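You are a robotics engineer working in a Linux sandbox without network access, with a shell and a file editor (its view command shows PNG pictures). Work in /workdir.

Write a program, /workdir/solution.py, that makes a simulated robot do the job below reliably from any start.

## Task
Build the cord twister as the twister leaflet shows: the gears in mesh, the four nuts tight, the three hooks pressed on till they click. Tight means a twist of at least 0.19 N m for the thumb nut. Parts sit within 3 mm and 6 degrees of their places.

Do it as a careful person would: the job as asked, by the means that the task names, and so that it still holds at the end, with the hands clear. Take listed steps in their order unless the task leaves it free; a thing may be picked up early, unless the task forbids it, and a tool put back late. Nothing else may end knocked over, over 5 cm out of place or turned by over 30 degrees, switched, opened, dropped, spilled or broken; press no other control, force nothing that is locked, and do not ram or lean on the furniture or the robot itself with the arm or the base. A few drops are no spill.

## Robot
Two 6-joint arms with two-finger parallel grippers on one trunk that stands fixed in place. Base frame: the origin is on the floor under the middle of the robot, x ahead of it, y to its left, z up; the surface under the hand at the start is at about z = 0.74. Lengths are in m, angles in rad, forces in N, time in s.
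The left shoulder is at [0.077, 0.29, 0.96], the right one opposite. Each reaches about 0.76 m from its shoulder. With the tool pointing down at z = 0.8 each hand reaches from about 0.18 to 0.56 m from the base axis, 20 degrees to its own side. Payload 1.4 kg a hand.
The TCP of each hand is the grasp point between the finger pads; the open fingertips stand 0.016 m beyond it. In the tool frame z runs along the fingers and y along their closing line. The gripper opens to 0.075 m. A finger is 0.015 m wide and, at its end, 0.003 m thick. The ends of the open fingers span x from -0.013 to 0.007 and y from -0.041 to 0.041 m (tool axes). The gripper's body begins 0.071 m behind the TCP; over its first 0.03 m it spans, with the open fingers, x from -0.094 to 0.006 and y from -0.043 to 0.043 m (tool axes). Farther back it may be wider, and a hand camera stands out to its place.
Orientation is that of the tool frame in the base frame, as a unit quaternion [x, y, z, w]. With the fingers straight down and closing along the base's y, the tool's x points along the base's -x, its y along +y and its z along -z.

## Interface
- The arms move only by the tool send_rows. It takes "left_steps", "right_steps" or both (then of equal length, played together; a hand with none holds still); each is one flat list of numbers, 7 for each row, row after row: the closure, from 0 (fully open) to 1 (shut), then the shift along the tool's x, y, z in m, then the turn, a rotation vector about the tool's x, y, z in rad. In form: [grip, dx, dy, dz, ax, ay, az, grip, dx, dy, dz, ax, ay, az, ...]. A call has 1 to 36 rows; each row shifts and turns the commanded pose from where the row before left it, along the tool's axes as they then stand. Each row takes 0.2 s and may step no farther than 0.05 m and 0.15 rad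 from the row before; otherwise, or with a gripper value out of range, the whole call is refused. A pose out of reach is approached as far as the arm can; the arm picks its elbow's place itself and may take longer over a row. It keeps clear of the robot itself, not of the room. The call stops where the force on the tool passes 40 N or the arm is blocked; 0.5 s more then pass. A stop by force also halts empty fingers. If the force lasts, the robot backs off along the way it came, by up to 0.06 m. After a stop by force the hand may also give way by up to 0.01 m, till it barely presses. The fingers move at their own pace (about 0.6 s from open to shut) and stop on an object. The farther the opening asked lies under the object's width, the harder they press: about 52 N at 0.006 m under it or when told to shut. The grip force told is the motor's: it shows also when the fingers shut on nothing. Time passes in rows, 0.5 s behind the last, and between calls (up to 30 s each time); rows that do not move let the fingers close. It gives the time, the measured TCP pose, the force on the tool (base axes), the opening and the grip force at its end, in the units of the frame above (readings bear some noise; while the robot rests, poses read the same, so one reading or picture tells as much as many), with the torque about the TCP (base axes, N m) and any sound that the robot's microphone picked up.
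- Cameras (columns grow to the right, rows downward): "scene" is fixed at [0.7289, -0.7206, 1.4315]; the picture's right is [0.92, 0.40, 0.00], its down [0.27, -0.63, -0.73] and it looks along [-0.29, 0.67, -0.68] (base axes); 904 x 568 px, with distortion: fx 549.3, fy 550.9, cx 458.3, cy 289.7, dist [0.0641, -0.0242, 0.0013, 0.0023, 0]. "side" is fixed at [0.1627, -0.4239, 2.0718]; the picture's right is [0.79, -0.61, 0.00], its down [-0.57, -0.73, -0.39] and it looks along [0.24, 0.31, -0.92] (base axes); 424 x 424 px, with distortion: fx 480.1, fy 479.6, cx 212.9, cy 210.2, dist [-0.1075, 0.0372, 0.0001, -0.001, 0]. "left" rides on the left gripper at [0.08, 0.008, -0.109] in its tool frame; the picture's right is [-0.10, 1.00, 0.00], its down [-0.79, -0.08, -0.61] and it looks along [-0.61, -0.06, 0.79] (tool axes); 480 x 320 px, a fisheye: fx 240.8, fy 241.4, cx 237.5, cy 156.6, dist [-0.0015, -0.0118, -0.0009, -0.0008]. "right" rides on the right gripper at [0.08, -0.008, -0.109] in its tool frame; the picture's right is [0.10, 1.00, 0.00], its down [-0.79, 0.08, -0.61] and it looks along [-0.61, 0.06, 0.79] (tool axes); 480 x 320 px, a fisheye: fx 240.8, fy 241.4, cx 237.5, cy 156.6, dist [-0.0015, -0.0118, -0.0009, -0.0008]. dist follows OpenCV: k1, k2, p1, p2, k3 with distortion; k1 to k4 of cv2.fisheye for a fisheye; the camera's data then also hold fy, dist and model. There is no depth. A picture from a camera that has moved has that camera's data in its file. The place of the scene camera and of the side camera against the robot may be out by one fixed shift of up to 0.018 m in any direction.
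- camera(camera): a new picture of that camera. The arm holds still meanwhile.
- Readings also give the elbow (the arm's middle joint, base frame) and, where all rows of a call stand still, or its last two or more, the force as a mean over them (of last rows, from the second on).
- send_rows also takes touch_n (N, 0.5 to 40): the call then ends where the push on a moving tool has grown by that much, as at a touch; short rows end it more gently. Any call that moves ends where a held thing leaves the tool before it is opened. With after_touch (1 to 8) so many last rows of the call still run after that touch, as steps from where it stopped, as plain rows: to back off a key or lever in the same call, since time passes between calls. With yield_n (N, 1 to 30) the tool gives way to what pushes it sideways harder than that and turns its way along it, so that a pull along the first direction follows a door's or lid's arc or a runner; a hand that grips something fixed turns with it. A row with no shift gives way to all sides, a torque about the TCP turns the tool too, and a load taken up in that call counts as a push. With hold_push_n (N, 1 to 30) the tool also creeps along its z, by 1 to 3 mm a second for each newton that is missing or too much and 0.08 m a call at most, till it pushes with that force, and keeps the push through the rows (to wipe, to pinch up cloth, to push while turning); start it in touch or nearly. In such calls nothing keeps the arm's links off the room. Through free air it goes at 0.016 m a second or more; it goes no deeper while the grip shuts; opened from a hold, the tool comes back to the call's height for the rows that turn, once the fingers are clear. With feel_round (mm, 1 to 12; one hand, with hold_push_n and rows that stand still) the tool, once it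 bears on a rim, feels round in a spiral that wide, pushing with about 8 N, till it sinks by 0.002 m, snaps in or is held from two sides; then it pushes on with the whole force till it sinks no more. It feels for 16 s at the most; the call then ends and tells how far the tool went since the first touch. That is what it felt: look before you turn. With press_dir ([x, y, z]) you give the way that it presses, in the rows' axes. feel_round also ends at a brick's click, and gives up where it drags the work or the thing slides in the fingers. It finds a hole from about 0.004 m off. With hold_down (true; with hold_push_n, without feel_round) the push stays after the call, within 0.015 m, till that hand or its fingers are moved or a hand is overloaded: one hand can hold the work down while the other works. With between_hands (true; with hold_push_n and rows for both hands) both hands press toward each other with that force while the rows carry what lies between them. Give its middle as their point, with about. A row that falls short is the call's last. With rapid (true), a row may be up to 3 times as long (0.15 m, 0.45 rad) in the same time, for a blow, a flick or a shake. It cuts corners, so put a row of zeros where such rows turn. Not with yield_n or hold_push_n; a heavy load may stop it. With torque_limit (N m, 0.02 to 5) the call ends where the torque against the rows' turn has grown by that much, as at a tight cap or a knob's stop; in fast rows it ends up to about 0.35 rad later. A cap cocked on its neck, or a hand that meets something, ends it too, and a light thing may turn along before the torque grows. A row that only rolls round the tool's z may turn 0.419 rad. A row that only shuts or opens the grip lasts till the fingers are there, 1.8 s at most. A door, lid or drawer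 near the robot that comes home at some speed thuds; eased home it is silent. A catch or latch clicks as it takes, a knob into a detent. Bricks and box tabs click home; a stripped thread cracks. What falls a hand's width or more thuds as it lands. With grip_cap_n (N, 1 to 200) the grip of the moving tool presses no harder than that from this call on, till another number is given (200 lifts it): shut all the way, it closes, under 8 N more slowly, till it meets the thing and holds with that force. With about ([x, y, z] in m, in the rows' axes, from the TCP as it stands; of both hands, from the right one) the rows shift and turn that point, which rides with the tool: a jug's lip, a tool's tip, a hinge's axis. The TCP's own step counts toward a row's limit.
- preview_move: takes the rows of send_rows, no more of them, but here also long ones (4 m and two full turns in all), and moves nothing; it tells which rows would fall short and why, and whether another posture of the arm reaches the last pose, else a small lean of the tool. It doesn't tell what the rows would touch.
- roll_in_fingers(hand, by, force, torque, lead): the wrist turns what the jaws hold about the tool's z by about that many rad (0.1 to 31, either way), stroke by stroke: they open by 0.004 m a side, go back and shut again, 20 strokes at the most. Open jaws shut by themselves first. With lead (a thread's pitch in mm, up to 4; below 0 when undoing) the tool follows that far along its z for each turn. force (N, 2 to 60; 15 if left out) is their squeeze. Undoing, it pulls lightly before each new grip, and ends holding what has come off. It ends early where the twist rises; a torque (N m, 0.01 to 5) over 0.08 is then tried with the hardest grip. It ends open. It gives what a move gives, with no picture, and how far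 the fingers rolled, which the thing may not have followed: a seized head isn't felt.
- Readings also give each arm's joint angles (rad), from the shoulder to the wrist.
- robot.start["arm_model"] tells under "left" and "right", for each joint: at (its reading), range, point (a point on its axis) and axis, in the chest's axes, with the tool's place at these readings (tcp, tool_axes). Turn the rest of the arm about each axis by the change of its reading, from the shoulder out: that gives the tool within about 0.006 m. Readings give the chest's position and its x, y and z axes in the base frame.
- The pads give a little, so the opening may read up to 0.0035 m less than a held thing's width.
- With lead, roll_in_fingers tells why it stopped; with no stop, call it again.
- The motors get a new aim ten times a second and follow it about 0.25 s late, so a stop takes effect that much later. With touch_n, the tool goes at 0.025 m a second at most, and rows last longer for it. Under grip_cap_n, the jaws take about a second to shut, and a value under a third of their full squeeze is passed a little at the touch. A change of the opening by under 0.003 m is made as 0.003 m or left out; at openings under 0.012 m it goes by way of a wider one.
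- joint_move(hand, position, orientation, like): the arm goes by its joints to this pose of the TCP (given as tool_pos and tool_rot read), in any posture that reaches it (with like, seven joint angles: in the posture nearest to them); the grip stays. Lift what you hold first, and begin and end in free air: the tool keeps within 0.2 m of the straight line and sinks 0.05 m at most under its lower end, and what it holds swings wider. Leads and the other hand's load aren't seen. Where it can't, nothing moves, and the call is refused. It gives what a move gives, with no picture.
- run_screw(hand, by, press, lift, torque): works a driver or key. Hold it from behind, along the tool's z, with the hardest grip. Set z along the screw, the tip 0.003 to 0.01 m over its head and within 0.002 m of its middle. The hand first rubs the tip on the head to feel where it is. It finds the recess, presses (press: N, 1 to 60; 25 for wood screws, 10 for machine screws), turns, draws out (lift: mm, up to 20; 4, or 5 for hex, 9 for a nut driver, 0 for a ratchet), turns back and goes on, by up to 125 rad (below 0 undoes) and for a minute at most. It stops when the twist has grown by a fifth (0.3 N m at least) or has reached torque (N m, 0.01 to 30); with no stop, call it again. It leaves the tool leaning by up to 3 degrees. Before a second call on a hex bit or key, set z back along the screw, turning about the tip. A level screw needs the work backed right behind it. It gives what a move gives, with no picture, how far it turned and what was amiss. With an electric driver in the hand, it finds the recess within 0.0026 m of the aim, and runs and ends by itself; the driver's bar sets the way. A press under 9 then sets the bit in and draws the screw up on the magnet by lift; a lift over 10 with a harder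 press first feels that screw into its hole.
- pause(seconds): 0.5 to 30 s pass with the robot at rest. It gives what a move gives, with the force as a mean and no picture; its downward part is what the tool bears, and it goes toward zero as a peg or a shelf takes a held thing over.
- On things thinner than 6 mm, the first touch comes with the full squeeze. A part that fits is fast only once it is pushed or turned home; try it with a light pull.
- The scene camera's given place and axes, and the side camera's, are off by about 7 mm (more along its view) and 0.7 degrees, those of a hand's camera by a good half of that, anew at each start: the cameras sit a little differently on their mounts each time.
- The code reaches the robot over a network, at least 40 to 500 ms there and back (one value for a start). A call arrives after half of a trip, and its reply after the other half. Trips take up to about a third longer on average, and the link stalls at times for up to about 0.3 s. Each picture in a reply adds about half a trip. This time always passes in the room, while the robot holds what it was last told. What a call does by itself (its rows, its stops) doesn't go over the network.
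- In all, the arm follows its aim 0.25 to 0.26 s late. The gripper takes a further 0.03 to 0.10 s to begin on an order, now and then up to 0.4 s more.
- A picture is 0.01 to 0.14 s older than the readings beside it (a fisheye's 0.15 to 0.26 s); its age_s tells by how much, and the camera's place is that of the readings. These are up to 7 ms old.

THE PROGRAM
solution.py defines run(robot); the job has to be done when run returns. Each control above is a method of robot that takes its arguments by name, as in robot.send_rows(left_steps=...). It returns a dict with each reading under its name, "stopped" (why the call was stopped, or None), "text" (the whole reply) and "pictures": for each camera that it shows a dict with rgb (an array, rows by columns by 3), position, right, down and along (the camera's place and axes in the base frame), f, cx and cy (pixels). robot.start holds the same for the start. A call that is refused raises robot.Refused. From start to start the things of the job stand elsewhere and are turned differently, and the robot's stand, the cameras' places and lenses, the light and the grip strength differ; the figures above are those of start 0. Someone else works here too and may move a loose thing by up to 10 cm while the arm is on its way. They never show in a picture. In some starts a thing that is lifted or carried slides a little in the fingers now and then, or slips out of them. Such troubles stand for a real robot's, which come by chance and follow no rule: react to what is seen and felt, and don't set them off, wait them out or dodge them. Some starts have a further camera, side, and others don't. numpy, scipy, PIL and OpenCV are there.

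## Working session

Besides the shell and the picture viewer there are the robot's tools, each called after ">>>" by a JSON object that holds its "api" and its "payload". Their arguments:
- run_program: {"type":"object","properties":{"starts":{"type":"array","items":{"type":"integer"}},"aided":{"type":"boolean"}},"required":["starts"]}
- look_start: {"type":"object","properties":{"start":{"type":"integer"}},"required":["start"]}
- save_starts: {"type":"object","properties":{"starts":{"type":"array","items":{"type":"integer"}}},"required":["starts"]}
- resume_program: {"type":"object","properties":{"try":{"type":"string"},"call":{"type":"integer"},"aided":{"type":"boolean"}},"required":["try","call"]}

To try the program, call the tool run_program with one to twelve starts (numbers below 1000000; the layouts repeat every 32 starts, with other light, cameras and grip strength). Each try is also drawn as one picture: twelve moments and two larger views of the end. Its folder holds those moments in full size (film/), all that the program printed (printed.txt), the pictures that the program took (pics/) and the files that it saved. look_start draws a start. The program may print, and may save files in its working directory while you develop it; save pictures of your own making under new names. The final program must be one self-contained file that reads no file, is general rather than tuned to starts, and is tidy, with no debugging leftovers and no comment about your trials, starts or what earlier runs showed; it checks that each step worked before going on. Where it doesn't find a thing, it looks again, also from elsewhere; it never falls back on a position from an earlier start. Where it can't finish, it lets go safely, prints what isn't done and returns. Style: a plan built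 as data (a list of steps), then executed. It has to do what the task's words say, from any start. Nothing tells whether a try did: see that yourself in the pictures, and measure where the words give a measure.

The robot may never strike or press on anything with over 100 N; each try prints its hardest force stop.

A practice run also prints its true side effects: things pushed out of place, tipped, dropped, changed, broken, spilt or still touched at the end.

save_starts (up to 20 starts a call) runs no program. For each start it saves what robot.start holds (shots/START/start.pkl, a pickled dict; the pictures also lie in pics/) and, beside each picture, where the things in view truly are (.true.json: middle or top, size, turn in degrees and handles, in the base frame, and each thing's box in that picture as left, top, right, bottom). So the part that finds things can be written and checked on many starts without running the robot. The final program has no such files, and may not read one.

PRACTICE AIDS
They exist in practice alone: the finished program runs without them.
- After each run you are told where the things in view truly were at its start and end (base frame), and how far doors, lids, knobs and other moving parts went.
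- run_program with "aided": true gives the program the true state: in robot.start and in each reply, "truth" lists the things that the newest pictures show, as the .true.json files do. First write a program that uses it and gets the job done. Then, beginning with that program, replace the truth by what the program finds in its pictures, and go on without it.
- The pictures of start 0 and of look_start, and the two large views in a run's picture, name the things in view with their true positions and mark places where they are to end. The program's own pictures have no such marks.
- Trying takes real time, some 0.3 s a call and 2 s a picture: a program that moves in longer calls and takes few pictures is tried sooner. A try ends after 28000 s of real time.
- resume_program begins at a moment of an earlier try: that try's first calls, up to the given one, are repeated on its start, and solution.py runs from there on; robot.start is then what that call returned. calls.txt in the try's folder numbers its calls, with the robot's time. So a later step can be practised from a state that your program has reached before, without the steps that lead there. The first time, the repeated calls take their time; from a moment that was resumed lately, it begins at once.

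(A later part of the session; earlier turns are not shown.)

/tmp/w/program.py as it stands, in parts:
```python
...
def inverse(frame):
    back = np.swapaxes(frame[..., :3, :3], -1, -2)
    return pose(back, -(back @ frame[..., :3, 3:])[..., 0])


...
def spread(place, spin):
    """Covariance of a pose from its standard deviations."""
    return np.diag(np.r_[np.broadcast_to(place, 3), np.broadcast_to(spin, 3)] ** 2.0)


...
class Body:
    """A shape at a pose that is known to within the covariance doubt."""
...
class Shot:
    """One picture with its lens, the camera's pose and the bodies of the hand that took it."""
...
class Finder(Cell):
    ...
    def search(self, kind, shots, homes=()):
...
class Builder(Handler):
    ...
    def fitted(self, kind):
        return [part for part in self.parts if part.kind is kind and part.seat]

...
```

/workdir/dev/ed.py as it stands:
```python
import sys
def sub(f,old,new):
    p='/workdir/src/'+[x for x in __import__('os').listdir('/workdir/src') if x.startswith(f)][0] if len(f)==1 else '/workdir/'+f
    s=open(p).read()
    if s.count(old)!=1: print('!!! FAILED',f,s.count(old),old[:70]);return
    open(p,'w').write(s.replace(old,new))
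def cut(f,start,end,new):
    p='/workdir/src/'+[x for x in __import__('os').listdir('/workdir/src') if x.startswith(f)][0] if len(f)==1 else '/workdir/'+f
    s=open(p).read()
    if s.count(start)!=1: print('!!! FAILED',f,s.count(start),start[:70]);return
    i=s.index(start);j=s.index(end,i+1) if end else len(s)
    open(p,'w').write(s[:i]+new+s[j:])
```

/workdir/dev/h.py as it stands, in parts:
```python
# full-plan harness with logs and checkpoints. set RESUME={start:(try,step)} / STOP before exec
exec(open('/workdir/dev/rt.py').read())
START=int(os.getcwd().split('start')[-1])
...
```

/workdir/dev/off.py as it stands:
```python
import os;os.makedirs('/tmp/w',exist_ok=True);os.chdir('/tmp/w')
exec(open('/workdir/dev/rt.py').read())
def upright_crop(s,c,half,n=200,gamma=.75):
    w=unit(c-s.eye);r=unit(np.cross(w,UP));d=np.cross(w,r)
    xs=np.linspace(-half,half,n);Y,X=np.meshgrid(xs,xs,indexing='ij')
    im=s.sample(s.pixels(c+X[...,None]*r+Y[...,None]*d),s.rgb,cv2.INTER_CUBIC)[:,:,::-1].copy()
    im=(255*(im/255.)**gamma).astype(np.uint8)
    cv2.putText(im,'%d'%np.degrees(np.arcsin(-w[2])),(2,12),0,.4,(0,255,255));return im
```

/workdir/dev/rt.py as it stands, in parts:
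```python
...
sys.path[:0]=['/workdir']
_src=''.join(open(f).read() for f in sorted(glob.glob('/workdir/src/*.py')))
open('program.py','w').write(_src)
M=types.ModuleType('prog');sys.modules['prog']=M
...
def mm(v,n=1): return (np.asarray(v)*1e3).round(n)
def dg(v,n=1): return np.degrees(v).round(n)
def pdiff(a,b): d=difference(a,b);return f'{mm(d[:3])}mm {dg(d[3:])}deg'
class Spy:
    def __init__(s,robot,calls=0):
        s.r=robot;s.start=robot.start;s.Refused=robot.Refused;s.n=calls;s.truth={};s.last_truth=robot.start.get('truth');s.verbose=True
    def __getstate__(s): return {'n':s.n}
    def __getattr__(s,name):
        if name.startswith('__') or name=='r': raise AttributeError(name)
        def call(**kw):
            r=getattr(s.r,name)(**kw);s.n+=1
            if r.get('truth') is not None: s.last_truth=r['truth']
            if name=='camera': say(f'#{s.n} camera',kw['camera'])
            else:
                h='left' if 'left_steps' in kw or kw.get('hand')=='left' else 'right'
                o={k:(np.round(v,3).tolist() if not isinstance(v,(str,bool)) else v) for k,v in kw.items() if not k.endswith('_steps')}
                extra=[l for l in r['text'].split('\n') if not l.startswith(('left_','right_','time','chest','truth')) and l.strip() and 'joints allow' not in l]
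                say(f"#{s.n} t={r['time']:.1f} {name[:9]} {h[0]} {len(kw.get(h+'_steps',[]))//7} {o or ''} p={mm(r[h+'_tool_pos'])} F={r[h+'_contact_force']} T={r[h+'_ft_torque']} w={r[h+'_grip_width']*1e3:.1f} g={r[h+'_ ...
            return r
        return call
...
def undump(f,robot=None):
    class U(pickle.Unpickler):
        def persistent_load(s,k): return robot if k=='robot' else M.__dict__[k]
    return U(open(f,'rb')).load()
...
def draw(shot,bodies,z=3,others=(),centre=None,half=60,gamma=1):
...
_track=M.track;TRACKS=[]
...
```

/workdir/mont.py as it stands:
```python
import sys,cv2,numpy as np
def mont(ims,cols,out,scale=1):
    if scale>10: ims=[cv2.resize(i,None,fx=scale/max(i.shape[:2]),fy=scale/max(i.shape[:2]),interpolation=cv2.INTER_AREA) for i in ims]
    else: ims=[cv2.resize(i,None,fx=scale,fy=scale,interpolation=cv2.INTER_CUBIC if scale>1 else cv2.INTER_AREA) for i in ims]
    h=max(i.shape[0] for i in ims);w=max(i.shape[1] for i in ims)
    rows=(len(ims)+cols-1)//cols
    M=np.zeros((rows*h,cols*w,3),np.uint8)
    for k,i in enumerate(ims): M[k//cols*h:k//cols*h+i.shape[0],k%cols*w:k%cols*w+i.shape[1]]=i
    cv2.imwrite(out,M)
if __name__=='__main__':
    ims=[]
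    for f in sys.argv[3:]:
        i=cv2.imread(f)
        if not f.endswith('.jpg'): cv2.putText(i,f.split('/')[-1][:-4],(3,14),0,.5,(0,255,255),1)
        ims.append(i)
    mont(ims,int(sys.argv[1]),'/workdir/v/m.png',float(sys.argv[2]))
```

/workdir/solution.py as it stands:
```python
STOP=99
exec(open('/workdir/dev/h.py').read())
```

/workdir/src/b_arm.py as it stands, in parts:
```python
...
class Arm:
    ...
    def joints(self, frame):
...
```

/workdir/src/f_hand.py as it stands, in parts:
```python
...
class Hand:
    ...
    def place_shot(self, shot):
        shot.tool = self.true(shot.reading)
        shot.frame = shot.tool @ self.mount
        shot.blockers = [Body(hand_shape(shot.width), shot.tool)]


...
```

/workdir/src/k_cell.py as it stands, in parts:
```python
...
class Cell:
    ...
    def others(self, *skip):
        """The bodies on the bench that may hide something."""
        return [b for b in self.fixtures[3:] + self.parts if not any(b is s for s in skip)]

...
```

```bash
cd /workdir && cp -r src bak/03 && cat > build.py <<'E'
import glob
src=''.join(open(f).read() for f in sorted(glob.glob('/workdir/src/*.py')))
import re
src=re.sub(r'\n+(# -{20,})',r'\n\n\n\1',src)
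open('/workdir/solution.py','w').write(src)
print(src.count('\n'),'lines')
E
python - <<'E'
exec(open('/workdir/dev/ed.py').read())
sub('dev/rt.py',"        def call(**kw):\n","        def call(**kw):\n            if time.time()-T0>globals().get('LIMIT',2400): raise TimeoutError('LIMIT')\n")
sub('dev/rt.py',"class Spy:","T0=time.time()\nclass Spy:")
E
grep -n "== checkpoint\|!!!" runs/031_start9/log.txt | head -70; grep -n "!!!" runs/031_start16/log.txt runs/031_start5/log.txt| head -20
```

```text
1:== checkpoint 0 call 0 find the base real 0 cpu 2
59:== checkpoint 1 call 57 find the parts real 57 cpu 5
171:== checkpoint 2 call 151 set the drive gear in real 232 cpu 59
216:== checkpoint 3 call 184 mesh small gear 1 real 277 cpu 61
267:== checkpoint 4 call 221 mesh small gear 2 real 330 cpu 63
311:== checkpoint 5 call 252 mesh small gear 3 real 372 cpu 65
364:== checkpoint 6 call 291 slide spacer 1 on real 421 cpu 67
413:== checkpoint 7 call 328 slide spacer 2 on real 478 cpu 69
486:== checkpoint 8 call 382 slide spacer 3 on real 559 cpu 71
719:!!! slide spacer 3 on: the spacer does not go into its place
785:== checkpoint 9 call 617 slide spacer 4 on real 871 cpu 80
867:== checkpoint 10 call 681 put the cover on real 960 cpu 82
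908:== checkpoint 11 call 710 set nut 1 on real 998 cpu 83
958:== checkpoint 12 call 747 tighten nut 1 real 1052 cpu 85
1227:!!! tighten nut 1: the nut does not come tight
1697:== checkpoint 13 call 1477 set nut 2 on real 2923 cpu 91
1744:== checkpoint 14 call 1510 tighten nut 2 real 2954 cpu 93
1888:!!! tighten nut 2: the nut does not come tight
2231:!!! tighten nut 2: the nut does not come tight
2740:!!! tighten nut 2: the nut does not come tight
3025:== checkpoint 15 call 2774 set nut 3 on real 6323 cpu 105
3065:== checkpoint 16 call 2802 tighten nut 3 real 6359 cpu 107
3346:!!! tighten nut 3: the nut does not come tight
3428:== checkpoint 17 call 3156 set nut 4 on real 7446 cpu 113
3471:== checkpoint 18 call 3185 tighten nut 4 real 7482 cpu 115
3706:!!! tighten nut 4: the nut does not come tight
4118:!!! tighten nut 4: the nut does not come tight
4455:== checkpoint 19 call 4156 press hook 1 on real 10132 cpu 124
4501:== checkpoint 20 call 4190 press hook 2 on real 10206 cpu 126
4587:== checkpoint 21 call 4255 press hook 3 on real 10315 cpu 131
4590:!!! press hook 3 on: no hand can bring a hook to its place
4593:!!! press hook 3 on: no hand can bring a hook to its place
4596:!!! press hook 3 on: no hand can bring a hook to its place
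4599:!!! press hook 3 on: no hand can bring a hook to its place
4602:!!! press hook 3 on: no hand can bring a hook to its place
4605:!!! press hook 3 on: no hand can bring a hook to its place
4606:== checkpoint 21e call 4255
runs/031_start16/log.txt:15:!!! find the base: the left hand did not get to its place: it lags behind
runs/031_start16/log.txt:28:!!! find the base: the left hand did not get to its place: it lags behind
runs/031_start16/log.txt:41:!!! find the base: the left hand did not get to its place: it lags behind
runs/031_start16/log.txt:54:!!! find the base: the left hand did not get to its place: it lags behind
runs/031_start16/log.txt:67:!!! find the base: the left hand did not get to its place: it lags behind
runs/031_start16/log.txt:80:!!! find the base: the left hand did not get to its place: it lags behind
runs/031_start5/log.txt:679:!!! tighten nut 1: the nut is not on its stud
runs/031_start5/log.txt:693:!!! tighten nut 1: the nut is not on its stud
runs/031_start5/log.txt:707:!!! tighten nut 1: the nut is not on its stud
runs/031_start5/log.txt:721:!!! tighten nut 1: the nut is not on its stud
runs/031_start5/log.txt:737:!!! tighten nut 1: the nut is not on its stud
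runs/031_start5/log.txt:751:!!! tighten nut 1: the nut is not on its stud
```

View /workdir/start0/pics/000_scene.png

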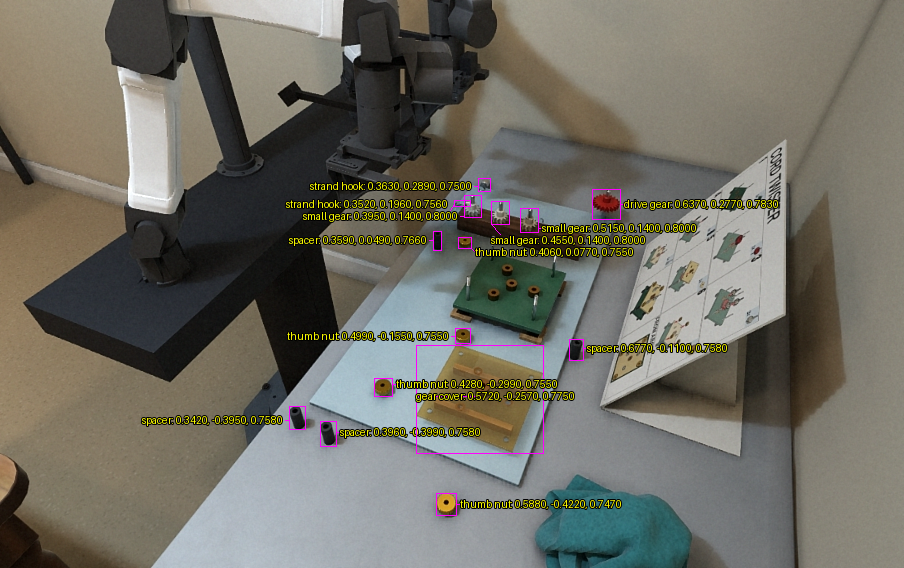

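```bash
cd /workdir && sed -n 1,16p runs/031_start16/log.txt | cut -c1-330; echo; sed -n 660,680p runs/031_start5/log.txt | cut -c1-260
```

```text
== checkpoint 0 call 0 find the base real 0 cpu 2
#1 t=0.8 joint_mov l 0 {'hand': 'left', 'position': [0.262, 0.299, 1.009], 'like': [0.009, -0.105, 0.0, 1.81, 1.426, 1.576, 0.007], 'orientation': [0.001, 1.0, 0.003, 0.004]} p=[ 261.8  299.1 1008.5] F=[0.8, 0.4, 0.1] T=[-0.04, 0.03, 0.0] w=75.0 g=0.1 
#2 t=1.6 joint_mov r 0 {'hand': 'right', 'position': [0.273, -0.02, 0.985], 'like': [0.827, 0.421, 0.0, 1.295, 1.421, 1.567, 0.826], 'orientation': [-0.001, 1.0, 0.004, 0.0]} p=[272.8 -19.7 984.9] F=[0.8, -0.5, -0.3] T=[-0.02, 0.01, -0.02] w=75.0 g=0.1 
#3 t=4.7 send_rows r 12  p=[ 279.9 -426.8  979. ] F=[-0.5, 0.9, 0.0] T=[0.04, 0.01, 0.02] w=75.0 g=0.0 
#4 t=6.5 send_rows l 6  p=[276.9 379.  933.8] F=[-0.2, 0.4, -0.7] T=[0.01, 0.02, -0.03] w=75.0 g=0.0 
#5 camera left
#6 t=9.1 send_rows l 9  p=[499.2 401.7 970. ] F=[-2.4, -0.6, -0.2] T=[0.02, 0.01, -0.07] w=75.0 g=0.1 
#7 camera left
#8 t=12.1 send_rows l 11  p=[513.8  90.2 895.9] F=[-3.9, 1.5, -1.6] T=[-0.21, -0.38, 0.03] w=75.0 g=0.0 
#9 t=13.0 joint_mov l 0 {'hand': 'left', 'position': [0.507, 0.093, 0.887], 'like': [0.428, 1.054, 0.0, 0.65, 1.342, 1.628, 0.278], 'orientation': [0.073, 0.994, 0.001, 0.081]} p=[509.4  92.1 888.2] F=[-4.5, 2.3, -0.9] T=[-0.09, -0.08, 0.0] w=75.0 g=0.0 
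#10 t=14.4 send_rows l 4  p=[522.2  86.3 895.1] F=[-4.4, 1.5, -2.7] T=[-0.22, -0.49, 0.0] w=75.0 g=0.1 
#11 t=15.2 joint_mov l 0 {'hand': 'left', 'position': [0.508, 0.093, 0.875], 'like': [0.428, 1.073, 0.0, 0.65, 1.326, 1.627, 0.278], 'orientation': [0.072, 0.995, 0.003, 0.074]} p=[511.1  91.3 877.1] F=[-0.3, -1.4, 0.0] T=[-0.02, 0.01, 0.02] w=75.0 g=0.1 
#12 t=16.7 send_rows l 4  p=[507.4  93.5 892.4] F=[1.1, 0.0, -0.8] T=[-0.18, -0.34, 0.03] w=75.0 g=0.1 
#13 t=17.6 joint_mov l 0 {'hand': 'left', 'position': [0.505, 0.095, 0.889], 'like': [0.428, 1.049, 0.0, 0.65, 1.354, 1.627, 0.278], 'orientation': [0.073, 0.994, 0.002, 0.076]} p=[511.   91.8 887.9] F=[-3.3, 1.0, -1.6] T=[0.01, -0.11, -0.03] w=75.0 g=0.0 
!!! find the base: the left hand did not get to its place: it lags behind
#14 t=18.4 joint_mov l 0 {'hand': 'left', 'position': [0.506, 0.094, 0.881], 'like': [0.428, 1.061, 0.0, 0.65, 1.34, 1.628, 0.278], 'orientation': [0.072, 0.995, 0.004, 0.075]} p=[506.5  93.4 880.3] F=[4.3, -1.1, 0.8] T=[0.01, 0.01, 0.02] w=75.0 g=0.0 

#506 t=900.1 send_rows l 3  p=[500.2 172.6 853.2] F=[0.4, 0.2, 0.3] T=[0.0, 0.02, -0.03] w=23.2 g=51.1 
#507 t=901.5 send_rows l 3  p=[500.2 173.7 849.9] F=[1.8, -0.6, 0.7] T=[0.0, -0.03, -0.01] w=23.2 g=51.1 
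#508 t=902.9 send_rows l 3  p=[499.7 174.1 847.4] F=[-0.2, 0.5, 0.0] T=[-0.01, 0.0, -0.05] w=23.2 g=51.5 
#509 t=904.4 send_rows l 3  p=[499.5 174.2 844.4] F=[-1.6, -0.6, -0.6] T=[-0.02, -0.02, -0.01] w=23.2 g=50.9 
  TAP thumb nut IN free [ 0.5 -0.7  1.7] [-0.7  0.1 -0.2] end [-0.2  1.  -7.2] tilt 5
#510 t=905.8 send_rows l 3  p=[499.3 174.1 842.9] F=[0.2, -0.1, 1.9] T=[-0.05, 0.01, -0.03] w=23.2 g=51.0 
#511 t=907.2 send_rows l 3  p=[499.  174.2 841.7] F=[1.4, -0.5, 4.9] T=[0.02, 0.0, 0.02] w=23.2 g=49.6 
#512 t=908.6 send_rows l 3  p=[498.9 174.2 841.2] F=[1.2, -0.3, 9.4] T=[0.07, 0.06, 0.04] w=23.2 g=50.4 
#513 t=910.1 send_rows l 3  p=[498.9 172.8 842.2] F=[-3.9, 1.9, -1.9] T=[-0.1, -0.14, 0.0] w=23.0 g=49.7 
  SLID True [-0.8 -0.2  6.7]mm [-0.5  0.4 -0.2]deg rest 6.2
#514 t=912.0 send_rows l 2  p=[498.7 173.2 842.4] F=[-0.7, -1.0, -1.4] T=[0.0, 0.01, 0.0] w=35.0 g=0.1 
#515 t=914.4 send_rows l 8  p=[501.2 170.9 876.3] F=[-0.1, 0.5, -0.6] T=[-0.01, 0.0, 0.01] w=35.0 g=0.0 
#516 camera left
  GAUGE ov113 thumb nut h 6.4 sc 0.70 TRUE [-3.  4. -0.] tilt 0 yaw 66.0
== checkpoint 12 call 516 tighten nut 1 real 784 cpu 76
  STROKES left tilt 5 at [-0.8  0.  21. ] 45.0..-75.0 0.8s
#517 t=920.0 send_rows l 16  p=[500.3 171.9 865.8] F=[-2.0, 0.4, -1.0] T=[0.02, 0.0, 0.02] w=35.0 g=0.1 
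#518 camera left
  GAUGE ov114 thumb nut h None sc 0.10 TRUE [-3.  4. -0.] tilt 0 yaw 66.0
!!! tighten nut 1: the nut is not on its stud
#519 t=922.3 send_rows l 4  p=[500.3 171.8 865.7] F=[-1.8, -0.4, -0.8] T=[0.0, -0.05, -0.01] w=35.0 g=0.1 
```

```bash
cd /workdir && sed -n 958,1030p runs/031_start9/log.txt | cut -c1-250
```

```text
== checkpoint 12 call 747 tighten nut 1 real 1052 cpu 85
  STROKES left tilt 50 at [-9.6  0.  20. ] 20.0..-70.0 1.4s
#748 t=1153.5 send_rows r 17  p=[ 272.1 -430.1  978.5] F=[1.4, -0.6, -0.3] T=[-0.01, -0.01, 0.0] w=34.2 g=0.2 
#749 t=1158.0 send_rows l 19  p=[594.9  32.1 851. ] F=[-1.4, 1.7, 0.3] T=[0.03, 0.03, 0.0] w=33.6 g=0.0 
#750 camera left
  GAUGE ov137 thumb nut h 6.8 sc 0.39 TRUE [-7.  4. -0.] tilt 0 yaw -127.0
    track138 BASE sc 0.54 sh 0.04 moved [-0.1  0.8 -0.5]mm [-0.  0.  0.]deg sd [1.7 0.7 1.2] at [548.  -38.  777.4]
#751 t=1160.1 send_rows l 4  p=[594.4  32.9 828.9] F=[-0.6, -0.6, -0.4] T=[0.0, 0.04, 0.0] w=33.6 g=0.0 
#752 t=1161.0 send_rows l 1  p=[594.4  33.  828.9] F=[-0.1, 1.1, 0.4] T=[0.0, 0.02, -0.02] w=33.6 g=0.2 
#753 t=1163.2 send_rows l 7  p=[593.8  29.4 834.5] F=[3.9, -2.1, -0.9] T=[-0.01, 0.01, -0.03] w=33.6 g=0.0 
#754 t=1164.5 send_rows l 1  p=[596.6  24.5 835.2] F=[1.8, -1.8, -0.4] T=[0.02, 0.01, 0.05] w=22.8 g=11.7 
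#755 t=1167.9 send_rows l 13 {'torque_limit': 0.2} p=[599.6  36.2 827.3] F=[5.1, -1.0, 2.0] T=[0.05, 0.09, 0.05] w=22.6 g=10.8 
#756 t=1168.9 send_rows l 1  p=[600.5  35.9 828.9] F=[1.4, -0.4, -1.6] T=[0.02, 0.0, 0.04] w=33.6 g=0.1 
#757 t=1172.2 send_rows l 13  p=[593.   28.  834.8] F=[4.3, -3.7, -1.3] T=[0.05, -0.02, -0.02] w=33.6 g=0.0 
#758 t=1173.8 send_rows l 1  p=[594.5  25.5 835.1] F=[0.8, -0.6, -0.3] T=[-0.04, -0.03, -0.04] w=22.8 g=6.1 
#759 t=1177.1 send_rows l 13 {'torque_limit': 0.2} p=[598.4  37.6 827.2] F=[5.2, -1.1, 0.4] T=[0.05, 0.07, 0.04] w=22.8 g=8.8 
#760 t=1178.2 send_rows l 1  p=[599.2  34.6 829.3] F=[-0.6, 0.5, -0.7] T=[0.0, 0.03, 0.01] w=33.6 g=0.1 
#761 t=1181.7 send_rows l 14  p=[592.6  28.8 834.5] F=[4.1, -2.6, 0.6] T=[0.02, 0.03, 0.03] w=33.6 g=0.0 
#762 t=1183.5 send_rows l 1  p=[594.2  24.8 833.5] F=[0.9, 1.1, 0.3] T=[0.01, 0.0, -0.04] w=22.8 g=11.1 
#763 t=1186.7 send_rows l 13 {'torque_limit': 0.2} p=[595.6  39.3 822.4] F=[6.2, -1.5, 0.1] T=[0.02, 0.12, 0.07] w=22.6 g=10.1 
#764 t=1187.8 send_rows l 1  p=[601.   35.7 829.3] F=[-0.7, 0.4, -0.4] T=[0.02, -0.01, 0.04] w=33.6 g=0.1 
#765 t=1191.3 send_rows l 14  p=[594.2  27.2 838.4] F=[1.9, -2.1, 0.6] T=[0.04, 0.01, -0.02] w=33.6 g=0.0 
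#766 t=1192.9 send_rows l 1  p=[594.7  25.7 836.3] F=[-2.5, 2.2, -0.4] T=[0.0, -0.05, -0.01] w=22.8 g=6.8 
#767 t=1196.2 send_rows l 13 {'torque_limit': 0.2} p=[597.3  38.1 825.9] F=[4.4, -1.4, 1.2] T=[0.04, 0.08, 0.05] w=22.8 g=8.5 
#768 t=1197.3 send_rows l 1  p=[598.9  35.8 828.2] F=[1.6, -0.4, 0.5] T=[0.03, 0.0, 0.0] w=33.6 g=0.1 
#769 t=1200.8 send_rows l 14  p=[593.7  28.2 834.5] F=[3.7, -3.6, -0.6] T=[0.04, 0.03, -0.01] w=33.6 g=0.1 
#770 t=1202.6 send_rows l 1  p=[595.2  24.6 834.5] F=[-0.1, -0.5, 0.0] T=[-0.04, 0.01, -0.02] w=22.6 g=10.4 
#771 t=1205.9 send_rows l 13 {'torque_limit': 0.2} p=[598.4  37.7 825.4] F=[5.4, -0.9, -0.1] T=[0.05, 0.14, 0.07] w=22.8 g=10.9 
#772 t=1206.9 send_rows l 1  p=[599.2  35.6 827.6] F=[0.7, -0.2, -1.8] T=[0.01, 0.02, -0.02] w=33.8 g=0.1 
#773 t=1210.4 send_rows l 14  p=[595.5  27.  836.6] F=[3.1, -3.4, -0.8] T=[0.01, 0.03, -0.02] w=33.8 g=0.1 
#774 t=1211.9 send_rows l 1  p=[596.   25.3 834.7] F=[1.4, -0.8, -1.0] T=[0.01, 0.04, 0.0] w=22.6 g=10.1 
#775 t=1215.2 send_rows l 13 {'torque_limit': 0.2} p=[599.2  36.  826.1] F=[5.6, -1.7, 0.4] T=[0.03, 0.11, 0.06] w=22.8 g=10.4 
#776 t=1216.3 send_rows l 1  p=[599.1  34.2 826.8] F=[0.9, -0.8, -0.2] T=[-0.01, -0.01, 0.0] w=33.8 g=0.1 
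#777 t=1219.9 send_rows l 14  p=[593.9  26.3 832.8] F=[1.7, -1.5, -0.2] T=[0.04, 0.02, -0.02] w=33.8 g=0.0 
#778 t=1221.7 send_rows l 1  p=[594.1  24.  831.9] F=[0.8, -0.4, 0.1] T=[0.02, 0.04, -0.05] w=22.8 g=10.5 
#779 t=1224.9 send_rows l 13 {'torque_limit': 0.2} p=[596.7  38.  821.6] F=[6.1, -1.6, -0.1] T=[0.04, 0.1, 0.04] w=22.8 g=10.4 
#780 t=1226.0 send_rows l 1  p=[599.   33.6 826.4] F=[-0.6, 0.4, -0.8] T=[0.03, 0.0, 0.02] w=33.8 g=0.0 
#781 t=1229.5 send_rows l 14  p=[592.1  26.8 832.2] F=[4.2, -2.4, -0.2] T=[0.07, 0.06, 0.01] w=33.8 g=0.1 
#782 t=1231.3 send_rows l 1  p=[593.6  24.2 832.7] F=[2.1, -1.5, 0.8] T=[0.04, 0.01, 0.0] w=22.8 g=6.5 
#783 t=1234.6 send_rows l 13 {'torque_limit': 0.2} p=[596.4  37.8 823.8] F=[4.1, -0.3, 0.5] T=[0.11, 0.05, 0.07] w=22.8 g=9.5 
#784 t=1235.7 send_rows l 1  p=[598.5  35.2 827. ] F=[1.9, -0.8, 0.2] T=[0.0, 0.0, 0.0] w=33.6 g=0.1 
#785 t=1239.1 send_rows l 14  p=[593.4  27.3 832.5] F=[3.9, -3.8, -1.0] T=[0.03, 0.03, 0.01] w=33.6 g=0.1 
#786 t=1240.9 send_rows l 1  p=[595.8  24.2 833.9] F=[0.4, 0.3, 0.2] T=[0.02, 0.02, 0.02] w=22.6 g=10.3 
#787 t=1244.2 send_rows l 13 {'torque_limit': 0.2} p=[598.   37.3 823.2] F=[3.4, -1.5, 1.2] T=[0.07, 0.18, 0.09] w=22.8 g=10.0 
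#788 t=1245.3 send_rows l 1  p=[599.3  33.9 826.3] F=[1.2, -1.1, -0.4] T=[0.03, -0.01, 0.01] w=33.8 g=0.1 
#789 t=1248.8 send_rows l 14  p=[591.5  26.8 832.9] F=[3.6, -2.3, -0.2] T=[0.0, 0.02, -0.01] w=33.8 g=0.2 
#790 t=1250.6 send_rows l 1  p=[592.   24.5 832.4] F=[-0.4, 0.4, -0.2] T=[0.04, 0.04, -0.02] w=22.8 g=6.5 
#791 t=1253.8 send_rows l 13 {'torque_limit': 0.2} p=[594.8  37.4 822.5] F=[3.9, 0.5, 1.2] T=[0.06, 0.04, 0.02] w=22.8 g=8.9 
#792 t=1254.9 send_rows l 1  p=[598.3  34.  826.8] F=[0.5, 0.6, -0.1] T=[0.03, 0.02, 0.02] w=33.6 g=0.0 
#793 t=1258.4 send_rows l 14  p=[593.2  26.  835.7] F=[2.2, -2.1, -1.2] T=[0.0, 0.01, -0.05] w=33.6 g=0.1 
#794 t=1260.2 send_rows l 1  p=[594.   24.3 834.6] F=[0.6, 0.8, -0.1] T=[-0.02, -0.04, -0.02] w=22.8 g=6.1 
#795 t=1263.5 send_rows l 13 {'torque_limit': 0.2} p=[597.   36.3 826.1] F=[3.1, -1.0, 1.7] T=[0.05, 0.04, 0.03] w=22.8 g=9.3 
#796 t=1264.6 send_rows l 1  p=[598.7  34.1 827.2] F=[1.5, -1.5, 0.2] T=[0.03, 0.02, -0.01] w=33.6 g=0.1 
#797 t=1268.3 send_rows l 14  p=[594.   24.2 835.5] F=[2.7, -3.4, 0.3] T=[-0.04, 0.0, 0.0] w=33.6 g=0.1 
#798 t=1270.1 send_rows l 1  p=[594.1  24.9 833.9] F=[1.2, -0.1, -0.4] T=[0.03, -0.02, -0.01] w=22.8 g=6.0 
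#799 t=1273.4 send_rows l 13 {'torque_limit': 0.2} p=[596.6  36.1 823.1] F=[4.5, -0.3, 1.1] T=[0.05, 0.01, 0.03] w=22.8 g=8.0 
#800 t=1274.3 send_rows l 1  p=[597.6  33.5 825. ] F=[-0.2, 0.1, 0.8] T=[-0.01, -0.01, -0.01] w=33.6 g=0.1 
#801 t=1277.8 send_rows l 14  p=[592.4  26.8 831.1] F=[4.8, -1.9, -0.6] T=[0.01, 0.0, 0.0] w=33.6 g=0.0 
#802 t=1279.6 send_rows l 1  p=[593.5  23.6 831.2] F=[1.4, -0.5, -0.3] T=[0.0, 0.0, 0.0] w=22.8 g=10.3 
#803 t=1282.9 send_rows l 13 {'torque_limit': 0.2} p=[594.5  37.6 819.2] F=[4.5, -0.7, -0.3] T=[0.07, 0.1, 0.03] w=22.6 g=10.5 
#804 t=1283.9 send_rows l 1  p=[598.8  32.4 827.2] F=[-0.8, -0.1, 0.9] T=[0.01, -0.02, 0.01] w=33.6 g=0.0 
#805 t=1287.4 send_rows l 14  p=[593.7  25.2 833.3] F=[0.3, -0.3, 1.4] T=[0.02, 0.01, -0.01] w=33.6 g=0.0 
#806 t=1289.2 send_rows l 1  p=[593.7  24.5 831.7] F=[-0.3, 0.2, -0.3] T=[-0.02, -0.01, 0.01] w=22.8 g=5.9 
#807 t=1292.6 send_rows l 13 {'torque_limit': 0.2} p=[599.   34.5 824.3] F=[3.1, -0.1, 0.8] T=[0.04, 0.01, 0.07] w=22.6 g=9.2 
#808 t=1293.5 send_rows l 1  p=[597.7  32.3 825.9] F=[2.9, -1.5, -0.1] T=[0.02, 0.01, 0.0] w=33.6 g=0.1 
#809 t=1297.0 send_rows l 14  p=[593.4  24.8 833.8] F=[3.4, -2.7, 2.2] T=[0.05, 0.04, -0.01] w=33.6 g=0.1 
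#810 t=1298.6 send_rows l 1  p=[593.8  23.6 832.9] F=[1.1, 0.1, 0.0] T=[0.04, 0.01, 0.0] w=22.8 g=6.4 
#811 t=1301.9 send_rows l 13 {'torque_limit': 0.2} p=[594.5  36.8 820. ] F=[5.4, -1.3, 0.0] T=[0.08, 0.08, 0.02] w=22.8 g=9.6 
#812 t=1303.0 send_rows l 1  p=[597.3  31.7 824.4] F=[-2.0, 1.6, -0.6] T=[0.01, -0.03, 0.02] w=33.6 g=0.2 
#813 t=1306.5 send_rows l 14  p=[592.8  25.3 831.1] F=[0.8, 0.4, -0.1] T=[-0.03, 0.0, -0.03] w=33.6 g=0.0 
#814 t=1308.3 send_rows l 1  p=[593.1  24.3 831. ] F=[1.4, -0.4, 0.0] T=[-0.02, 0.0, 0.03] w=22.8 g=6.4 
#815 t=1311.6 send_rows l 13 {'torque_limit': 0.2} p=[594.3  37.  819.3] F=[5.3, -0.1, -0.1] T=[0.09, 0.05, 0.08] w=22.6 g=9.5 
#816 t=1312.5 send_rows l 1  p=[598.2  32.3 824.9] F=[0.6, -1.0, -0.7] T=[0.01, 0.02, 0.01] w=33.6 g=0.0 
```

```bash
cd /workdir && python mont.py 4 280 runs/031_start5/ov/113.jpg runs/031_start5/ov/114.jpg runs/031_start9/ov/137.jpg runs/031_start9/ov/138.jpg; ls runs/031_start5/pics | tail -3; grep -n "STROKES" runs/031_start*/log.txt | cut -c1-120 | awk '!s[$3$4$5$6$7$8$9]++' | head -20
```

```text
618_left.png
620_left.json
620_left.png
runs/031_start0/log.txt:2339:  STROKES left tilt 60 at [-7.8  0.  16.5] 10.0..-85.0 1.0s
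runs/031_start10/log.txt:612:  STROKES left tilt 55 at [-7.4  0.  17.2] 15.0..-85.0 0.7s
runs/031_start13/log.txt:960:  STROKES left tilt 35 at [-7.2  0.  20.2] 50.0..-70.0 1.1s
runs/031_start13/log.txt:1231:  STROKES left tilt 20 at [-3.1  0.  20.5] 15.0..-40.0 1.0s
runs/031_start5/log.txt:675:  STROKES left tilt 5 at [-0.8  0.  21. ] 45.0..-75.0 0.8s
runs/031_start9/log.txt:959:  STROKES left tilt 50 at [-9.6  0.  20. ] 20.0..-70.0 1.4s
runs/031_start9/log.txt:1745:  STROKES right tilt 40 at [-8.   0.  21.6] 80.0..-35.0 1.3s
runs/031_start9/log.txt:2233:  STROKES right tilt 35 at [-7.2  0.  22.2] 75.0..-30.0 1.3s
runs/031_start9/log.txt:2742:  STROKES right tilt 30 at [-6.2  0.  20.8] 50.0..-25.0 1.4s
runs/031_start9/log.txt:3066:  STROKES right tilt 20 at [-3.1  0.  20.5] 55.0..-20.0 1.8s
runs/031_start9/log.txt:3472:  STROKES right tilt 5 at [-0.8  0.  21. ] 85.0..-35.0 1.0s
runs/031_start9/log.txt:4120:  STROKES right tilt 0 at [-0.  0. 21.] 85.0..-35.0 1.0s
```

View /workdir/v/m.png

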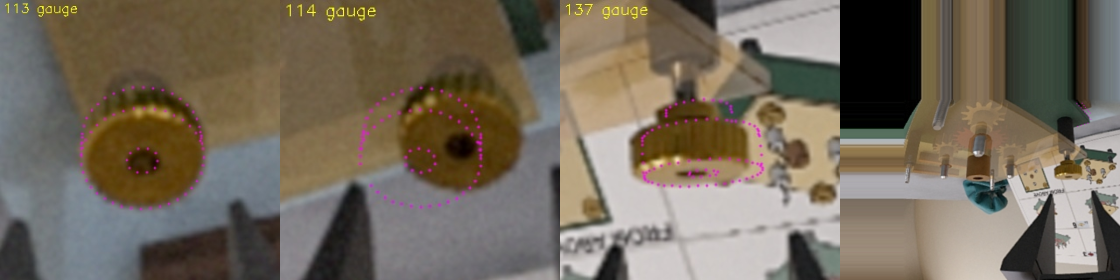

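```bash
cd /workdir && cat > dev/t40.py <<'E'
exec(open('/workdir/dev/off.py').read())
import json
d='/workdir/runs/031_start5'
b=undump(d+'/cp_12.pkl')
print([ (h.side,dg(h.offsets),mm(h.stand)) for h in b.hands])
def load(n,hand):
    import glob
    f=glob.glob(f'{d}/pics/{n:03d}_*.json')[0];j=json.load(open(f));j['rgb']=cv2.imread(f[:-5]+'.png')[:,:,::-1]
    s=Shot(j);s.hand,s.width,s.reading=hand,hand.width,s.told@inverse(hand.told_mount);hand.place_shot(s);return s
print(sorted(os.listdir(d+'/pics'))[-60:-40])
h=b.hands[0];ims=[]
for n in (516,518):
    s=load(n,h);print(n,dg(h.joints(s.tool)))
    nut=[p for p in b.parts if p.kind is THUMB_NUT and p.seat][0]
    body,sc,sh=M._track(Body(BASE,b.base.frame,spread(.002,.007)),s,b.others(b.base)) if 0 else _track(Body(BASE,b.base.frame,spread(.002,.007)),s,b.others(b.base))
    print(sc,sh,pdiff(body.frame,b.base.frame))
    ims.append(draw(s,[b.base,nut,b.fitted(LID)[0]],2))
mont(ims,1,'/workdir/v/m.png')
E
python dev/t40.py
```

```text
[('left', array([-0.2, -0.3,  0.2, -2.4, -0.1,  0.8]), array([-7. ,  0.1,  0.8])), ('right', array([-0.2,  0.2,  0.3,  1.9, -2. , -1. ]), array([ 7. , -0. ,  0.1]))]
['534_right.json', '534_right.png', '537_left.json', '537_left.png', '539_left.json', '539_left.png', '541_left.json', '541_left.png', '546_left.json', '546_left.png', '548_left.json', '548_left.png', '551_left.json', '551_left.png', '554_left.json', '554_left.png', '569_left.json', '569_left.png', '571_left.json', '571_left.png']
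516 [-30.8  31.6  87.5  58.8  26.6 -91.4]
0.6594156037498534 0.13786008230452676 [-9.3  1.1  0.1]mm [0. 0. 0.]degTraceback (most recent call last):
  File "/workdir/dev/t40.py", line 13, in <module>
    s=load(n,h);print(n,dg(h.joints(s.tool)))
  File "/workdir/dev/t40.py", line 8, in load
    f=glob.glob(f'{d}/pics/{n:03d}_*.json')[0];j=json.load(open(f));j['rgb']=cv2.imread(f[:-5]+'.png')[:,:,::-1]
      ~~~~~~~~~~~~~~~~~~~~~~~~~~~~~~~~~~~~~^^^
IndexError: list index out of range
```

View /workdir/v/m.png

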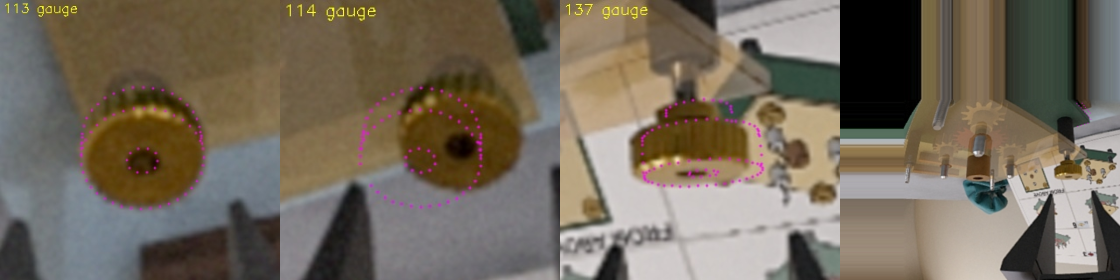

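```bash
cd /workdir && ls runs/031_start5/pics | grep png | sed -n '90,125p' | tr '\n' ' '; grep -n "camera" runs/031_start5/log.txt | sed -n '95,120p' | cut -d: -f2 | tr '\n' ' '; grep -n "track.*BASE" runs/031_start5/log.txt | cut -c1-170
```

```text
308_left.png 310_left.png 312_left.png 314_left.png 319_left.png 322_left.png 338_left.png 340_left.png 343_left.png 345_left.png 349_left.png 351_left.png 385_left.png 387_left.png 389_left.png 391_left.png 397_left.png 399_left.png 422_left.png 424_left.png 427_left.png 429_left.png 435_left.png 437_left.png 461_left.png 464_right.png 466_right.png 468_right.png 473_right.png 476_right.png 499_right.png 503_left.png 506_right.png 508_right.png 510_right.png 514_right.png #301 camera left #305 camera left #307 camera left #339 camera left #341 camera left #343 camera left #345 camera left #351 camera left #353 camera left #375 camera left #377 camera left #379 camera left #381 camera left #387 camera left #389 camera left #412 camera left #415 camera right #417 camera right #419 camera right #424 camera right #426 camera right #449 camera right #452 camera left #455 camera right #457 camera right #459 camera right 181:    track37 BASE sc 0.84 sh 0.65 moved [-0.1  1.5 -0.2]mm [-0.1 -0.1  0. ]deg sd [0.2 0.1 0.3] at [442.8 112.6 777.7]
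225:    track45 BASE sc 0.76 sh 0.61 moved [-0.6  1.1  0.3]mm [-0.1  0.  -0.1]deg sd [0.2 0.2 0.3] at [442.3 112.2 778.2]
247:    track48 BASE sc 0.77 sh 0.60 moved [0.1 1.1 0.9]mm [-0.2 -0.  -0. ]deg sd [0.2 0.2 0.3] at [443.  112.2 778.8]
310:    track56 BASE sc 0.71 sh 0.64 moved [-1.5  1.3 -0.3]mm [-0.2 -0.1  0. ]deg sd [0.1 0.2 0.3] at [441.5 112.4 777.6]
354:    track65 BASE sc 0.78 sh 0.40 moved [-0.5  1.5  0.2]mm [-0.3  0.   0. ]deg sd [0.2 0.2 0.3] at [442.4 112.6 778.1]
394:    track72 BASE sc 0.76 sh 0.34 moved [-1.   0.7  0.1]mm [ 0.  -0.2 -0.1]deg sd [0.3 0.2 0.5] at [441.9 111.8 778. ]
453:    track79 BASE sc 0.96 sh 0.16 moved [0.1 0.4 0.1]mm [-0.1 -0.   0.1]deg sd [0.6 0.5 0.9] at [443.  111.5 778. ]
501:    track86 BASE sc 0.61 sh 0.47 moved [-0.4  1.1 -0.3]mm [-0.2 -0.  -0.1]deg sd [0.4 0.3 0.6] at [442.5 112.2 777.6]
550:    track93 BASE sc 0.53 sh 0.42 moved [-0.9  0.2 -1. ]mm [ 0.4  0.1 -0.1]deg sd [0.3 0.4 0.6] at [442.  111.3 776.9]
602:    track101 BASE sc 0.74 sh 0.10 moved [0.2 0.7 0.6]mm [ 0.  -0.   0.1]deg sd [0.3 0.4 1. ] at [443.1 111.8 778.5]
645:    track108 BASE sc 0.00 sh 0.00 moved [0. 0. 0.]mm [0. 0. 0.]deg sd [2. 2. 2.] at [442.9 111.1 777.9]
650:    track110 BASE sc 0.00 sh 0.00 moved [0. 0. 0.]mm [0. 0. 0.]deg sd [2. 2. 2.] at [442.9 111.1 777.9]
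655:    track112 BASE sc 0.00 sh 0.00 moved [0. 0. 0.]mm [0. 0. 0.]deg sd [2. 2. 2.] at [442.9 111.1 777.9]
```

```bash
cd /workdir && cat > dev/t41.py <<'E'
import re,glob,numpy as np
for d in sorted(glob.glob('/workdir/runs/031_start*')):
    R=[]
    for l in open(d+'/log.txt'):
        m=re.search(r'track\d+ BASE sc (\S+) sh (\S+) moved \[(.*?)\]mm \[(.*?)\]deg',l)
        if m: R.append([float(m[1]),float(m[2]),*map(float,m[3].split()),*map(float,m[4].split())])
    if not R: continue
    R=np.array(R);n=np.linalg.norm(R[:,2:4],axis=1)
    for name,k in(('big',R[:,1]>.3),('small',(R[:,1]<=.3)&(R[:,1]>0))):
        if k.any(): print(d[-7:],name,k.sum(),'xy pct',np.percentile(n[k],[50,80,95,100]).round(1),'z',np.percentile(abs(R[k,4]),[50,95,100]).round(1),'sc',np.percentile(R[k,0],[5,50]).round(2))
E
python dev/t41.py; sed -n 486,560p runs/031_start9/log.txt | grep -v "^#" | cut -c1-200; python - <<'E'
import re
for s in (0,9,10,13,5):
    L=[l.strip()[:150] for l in open(f'/workdir/runs/031_start{s}/log.txt') if 'INSPECT' in l]
    big=[l for l in L if max(abs(float(x)) for x in re.search(r'\]mm \[(.*?)\]deg',l)[1].split())>4]
    print(s,len(L),len(big))
E
```

```text
_start0 big 10 xy pct [1.6 2.1 2.2 2.3] z [1.  1.4 1.4] sc [0.57 0.64]
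_start0 small 48 xy pct [1.5 2.5 5.  6.1] z [1.2 2.1 2.3] sc [0.48 0.7 ]
start10 big 5 xy pct [1.6 2.1 2.4 2.5] z [0.4 1.1 1.1] sc [0.48 0.78]
start10 small 11 xy pct [1.3 2.1 2.3 2.4] z [0.4 1.2 1.5] sc [0.5 0.6]
start13 big 9 xy pct [0.8 1.2 1.6 1.7] z [0.4 0.4 0.4] sc [0.69 0.73]
start13 small 13 xy pct [1.4 2.2 2.5 2.5] z [0.8 3.  3.2] sc [0.48 0.67]
_start5 big 8 xy pct [1.2 1.6 1.8 2. ] z [0.3 1.  1. ] sc [0.56 0.76]
_start5 small 2 xy pct [0.6 0.7 0.7 0.7] z [0.4 0.6 0.6] sc [0.75 0.85]
_start9 big 21 xy pct [2.1 2.6 4.3 4.5] z [0.5 1.4 2.3] sc [0.54 0.69]
_start9 small 17 xy pct [1.1 2.4 3.7 4.2] z [0.5 1.5 1.6] sc [0.54 0.72]
== checkpoint 8 call 382 slide spacer 3 on real 559 cpu 71
  PLAN spacer at [ 588. -402.  758.] spots 0 0.3s -> right cost 0.1 w 16 tilt 20>20 final True to [490.  19. 778.]
    track84 SPACER sc 0.85 sh 1.00 moved [ 1.9  0.8 -2.9]mm [-0.4 -0.1 -0. ]deg sd [1.1 0.2 1.1] at [ 589.6 -401.1  737. ]
    track85 SPACER sc 0.81 sh 1.00 moved [ 0.1 -0.   0.6]mm [-0.1 -0.1  0. ]deg sd [0.8 0.2 0.7] at [ 589.7 -401.1  737.6]
    track86 SPACER sc 0.78 sh 1.00 moved [-0.2  0.4  0.2]mm [-0.1 -0.  -0. ]deg sd [0.7 0.2 0.5] at [ 589.5 -400.7  737.8]
  INSPECT ov87 sc 0.66 sh 0.49 moved [-1.1  0.  -1. ]mm [-0.1  0.9 -0.3]deg at [ 5.1  0.  24.6]
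  INSPECT ov88 sc 0.63 sh 0.59 moved [ 5.   0.  -4.8]mm [ 1.2 24.4  7.8]deg at [10.   0.  19.8]
    track89 BASE sc 0.87 sh 0.34 moved [0.8 0.4 0.5]mm [ 0.1 -0.3 -0.1]deg sd [0.3 0.2 0.3] at [548.8 -38.4 778.4]
  INSPECT ov90 sc 0.65 sh 0.62 moved [ 5.7 -0.  -5. ]mm [-0.5 17.2 -3. ]deg at [15.8  0.  14.8]
    track91 BASE sc 0.70 sh 0.35 moved [-0.4  2.3  1.1]mm [-0.1 -0.3  0.1]deg sd [0.4 0.2 0.3] at [547.6 -36.5 779. ]
  INSPECT ov92 sc 0.66 sh 0.52 moved [-5.7 -0.   4.8]mm [ -0. -18.  -0.]deg at [10.1  0.  19.6]
    track93 BASE sc 0.80 sh 0.28 moved [-0.1  2.4  1.6]mm [-0.1 -0.2 -0. ]deg sd [0.5 0.2 0.2] at [547.9 -36.5 779.5]
  INSPECT ov94 sc 0.64 sh 0.52 moved [ 0.2  0.  -0.1]mm [-0.1  0.3  0.2]deg at [10.3  0.  19.5]
    track95 BASE sc 0.68 sh 0.34 moved [0.8 0.1 0.5]mm [-0.1 -0.1 -0.1]deg sd [0.4 0.2 0.3] at [548.8 -38.8 778.4]
  LINED [-0.3  0.3 65.7]mm [ 0.2 -0.1 -0.2]deg
  TAP spacer blocked free [-0.1 -0.3  1.2] [ 0.1  0.2 -0.1] end [-0.1 -0.3  1.2] tilt 45
  TAP spacer blocked free [0.2 0.2 0.4] [-0.   0.3 -0.1] end [0.2 0.2 0.4] tilt 45
  INSPECT ov96 sc 0.59 sh 0.52 moved [ 0. -0. -0.]mm [-0.   0.2  0. ]deg at [10.3  0.  19.5]
    track97 BASE sc 0.69 sh 0.33 moved [1.2 0.2 1.2]mm [-0.  -0.2 -0.1]deg sd [0.4 0.2 0.2] at [549.2 -38.6 779.1]
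  LINED [-0.1  0.  65. ]mm [-0.3  0.2  0.3]deg
  TAP spacer blocked free [1.9 0.9 0.7] [ 0.3 -0.9  0.2] end [1.9 0.9 0.7] tilt 46
  TAP spacer blocked free [2.  1.1 0.4] [ 0.3 -0.9  0.2] end [2.  1.1 0.4] tilt 46
0 75 15
9 46 6
10 20 0
13 29 3
5 23 2
```

```bash
cd /workdir && python mont.py 5 260 runs/031_start9/ov/{086,087,088,090,092}.jpg runs/031_start0/ov/{074,075,076,077,078}.jpg
```

```text
(no output)
```

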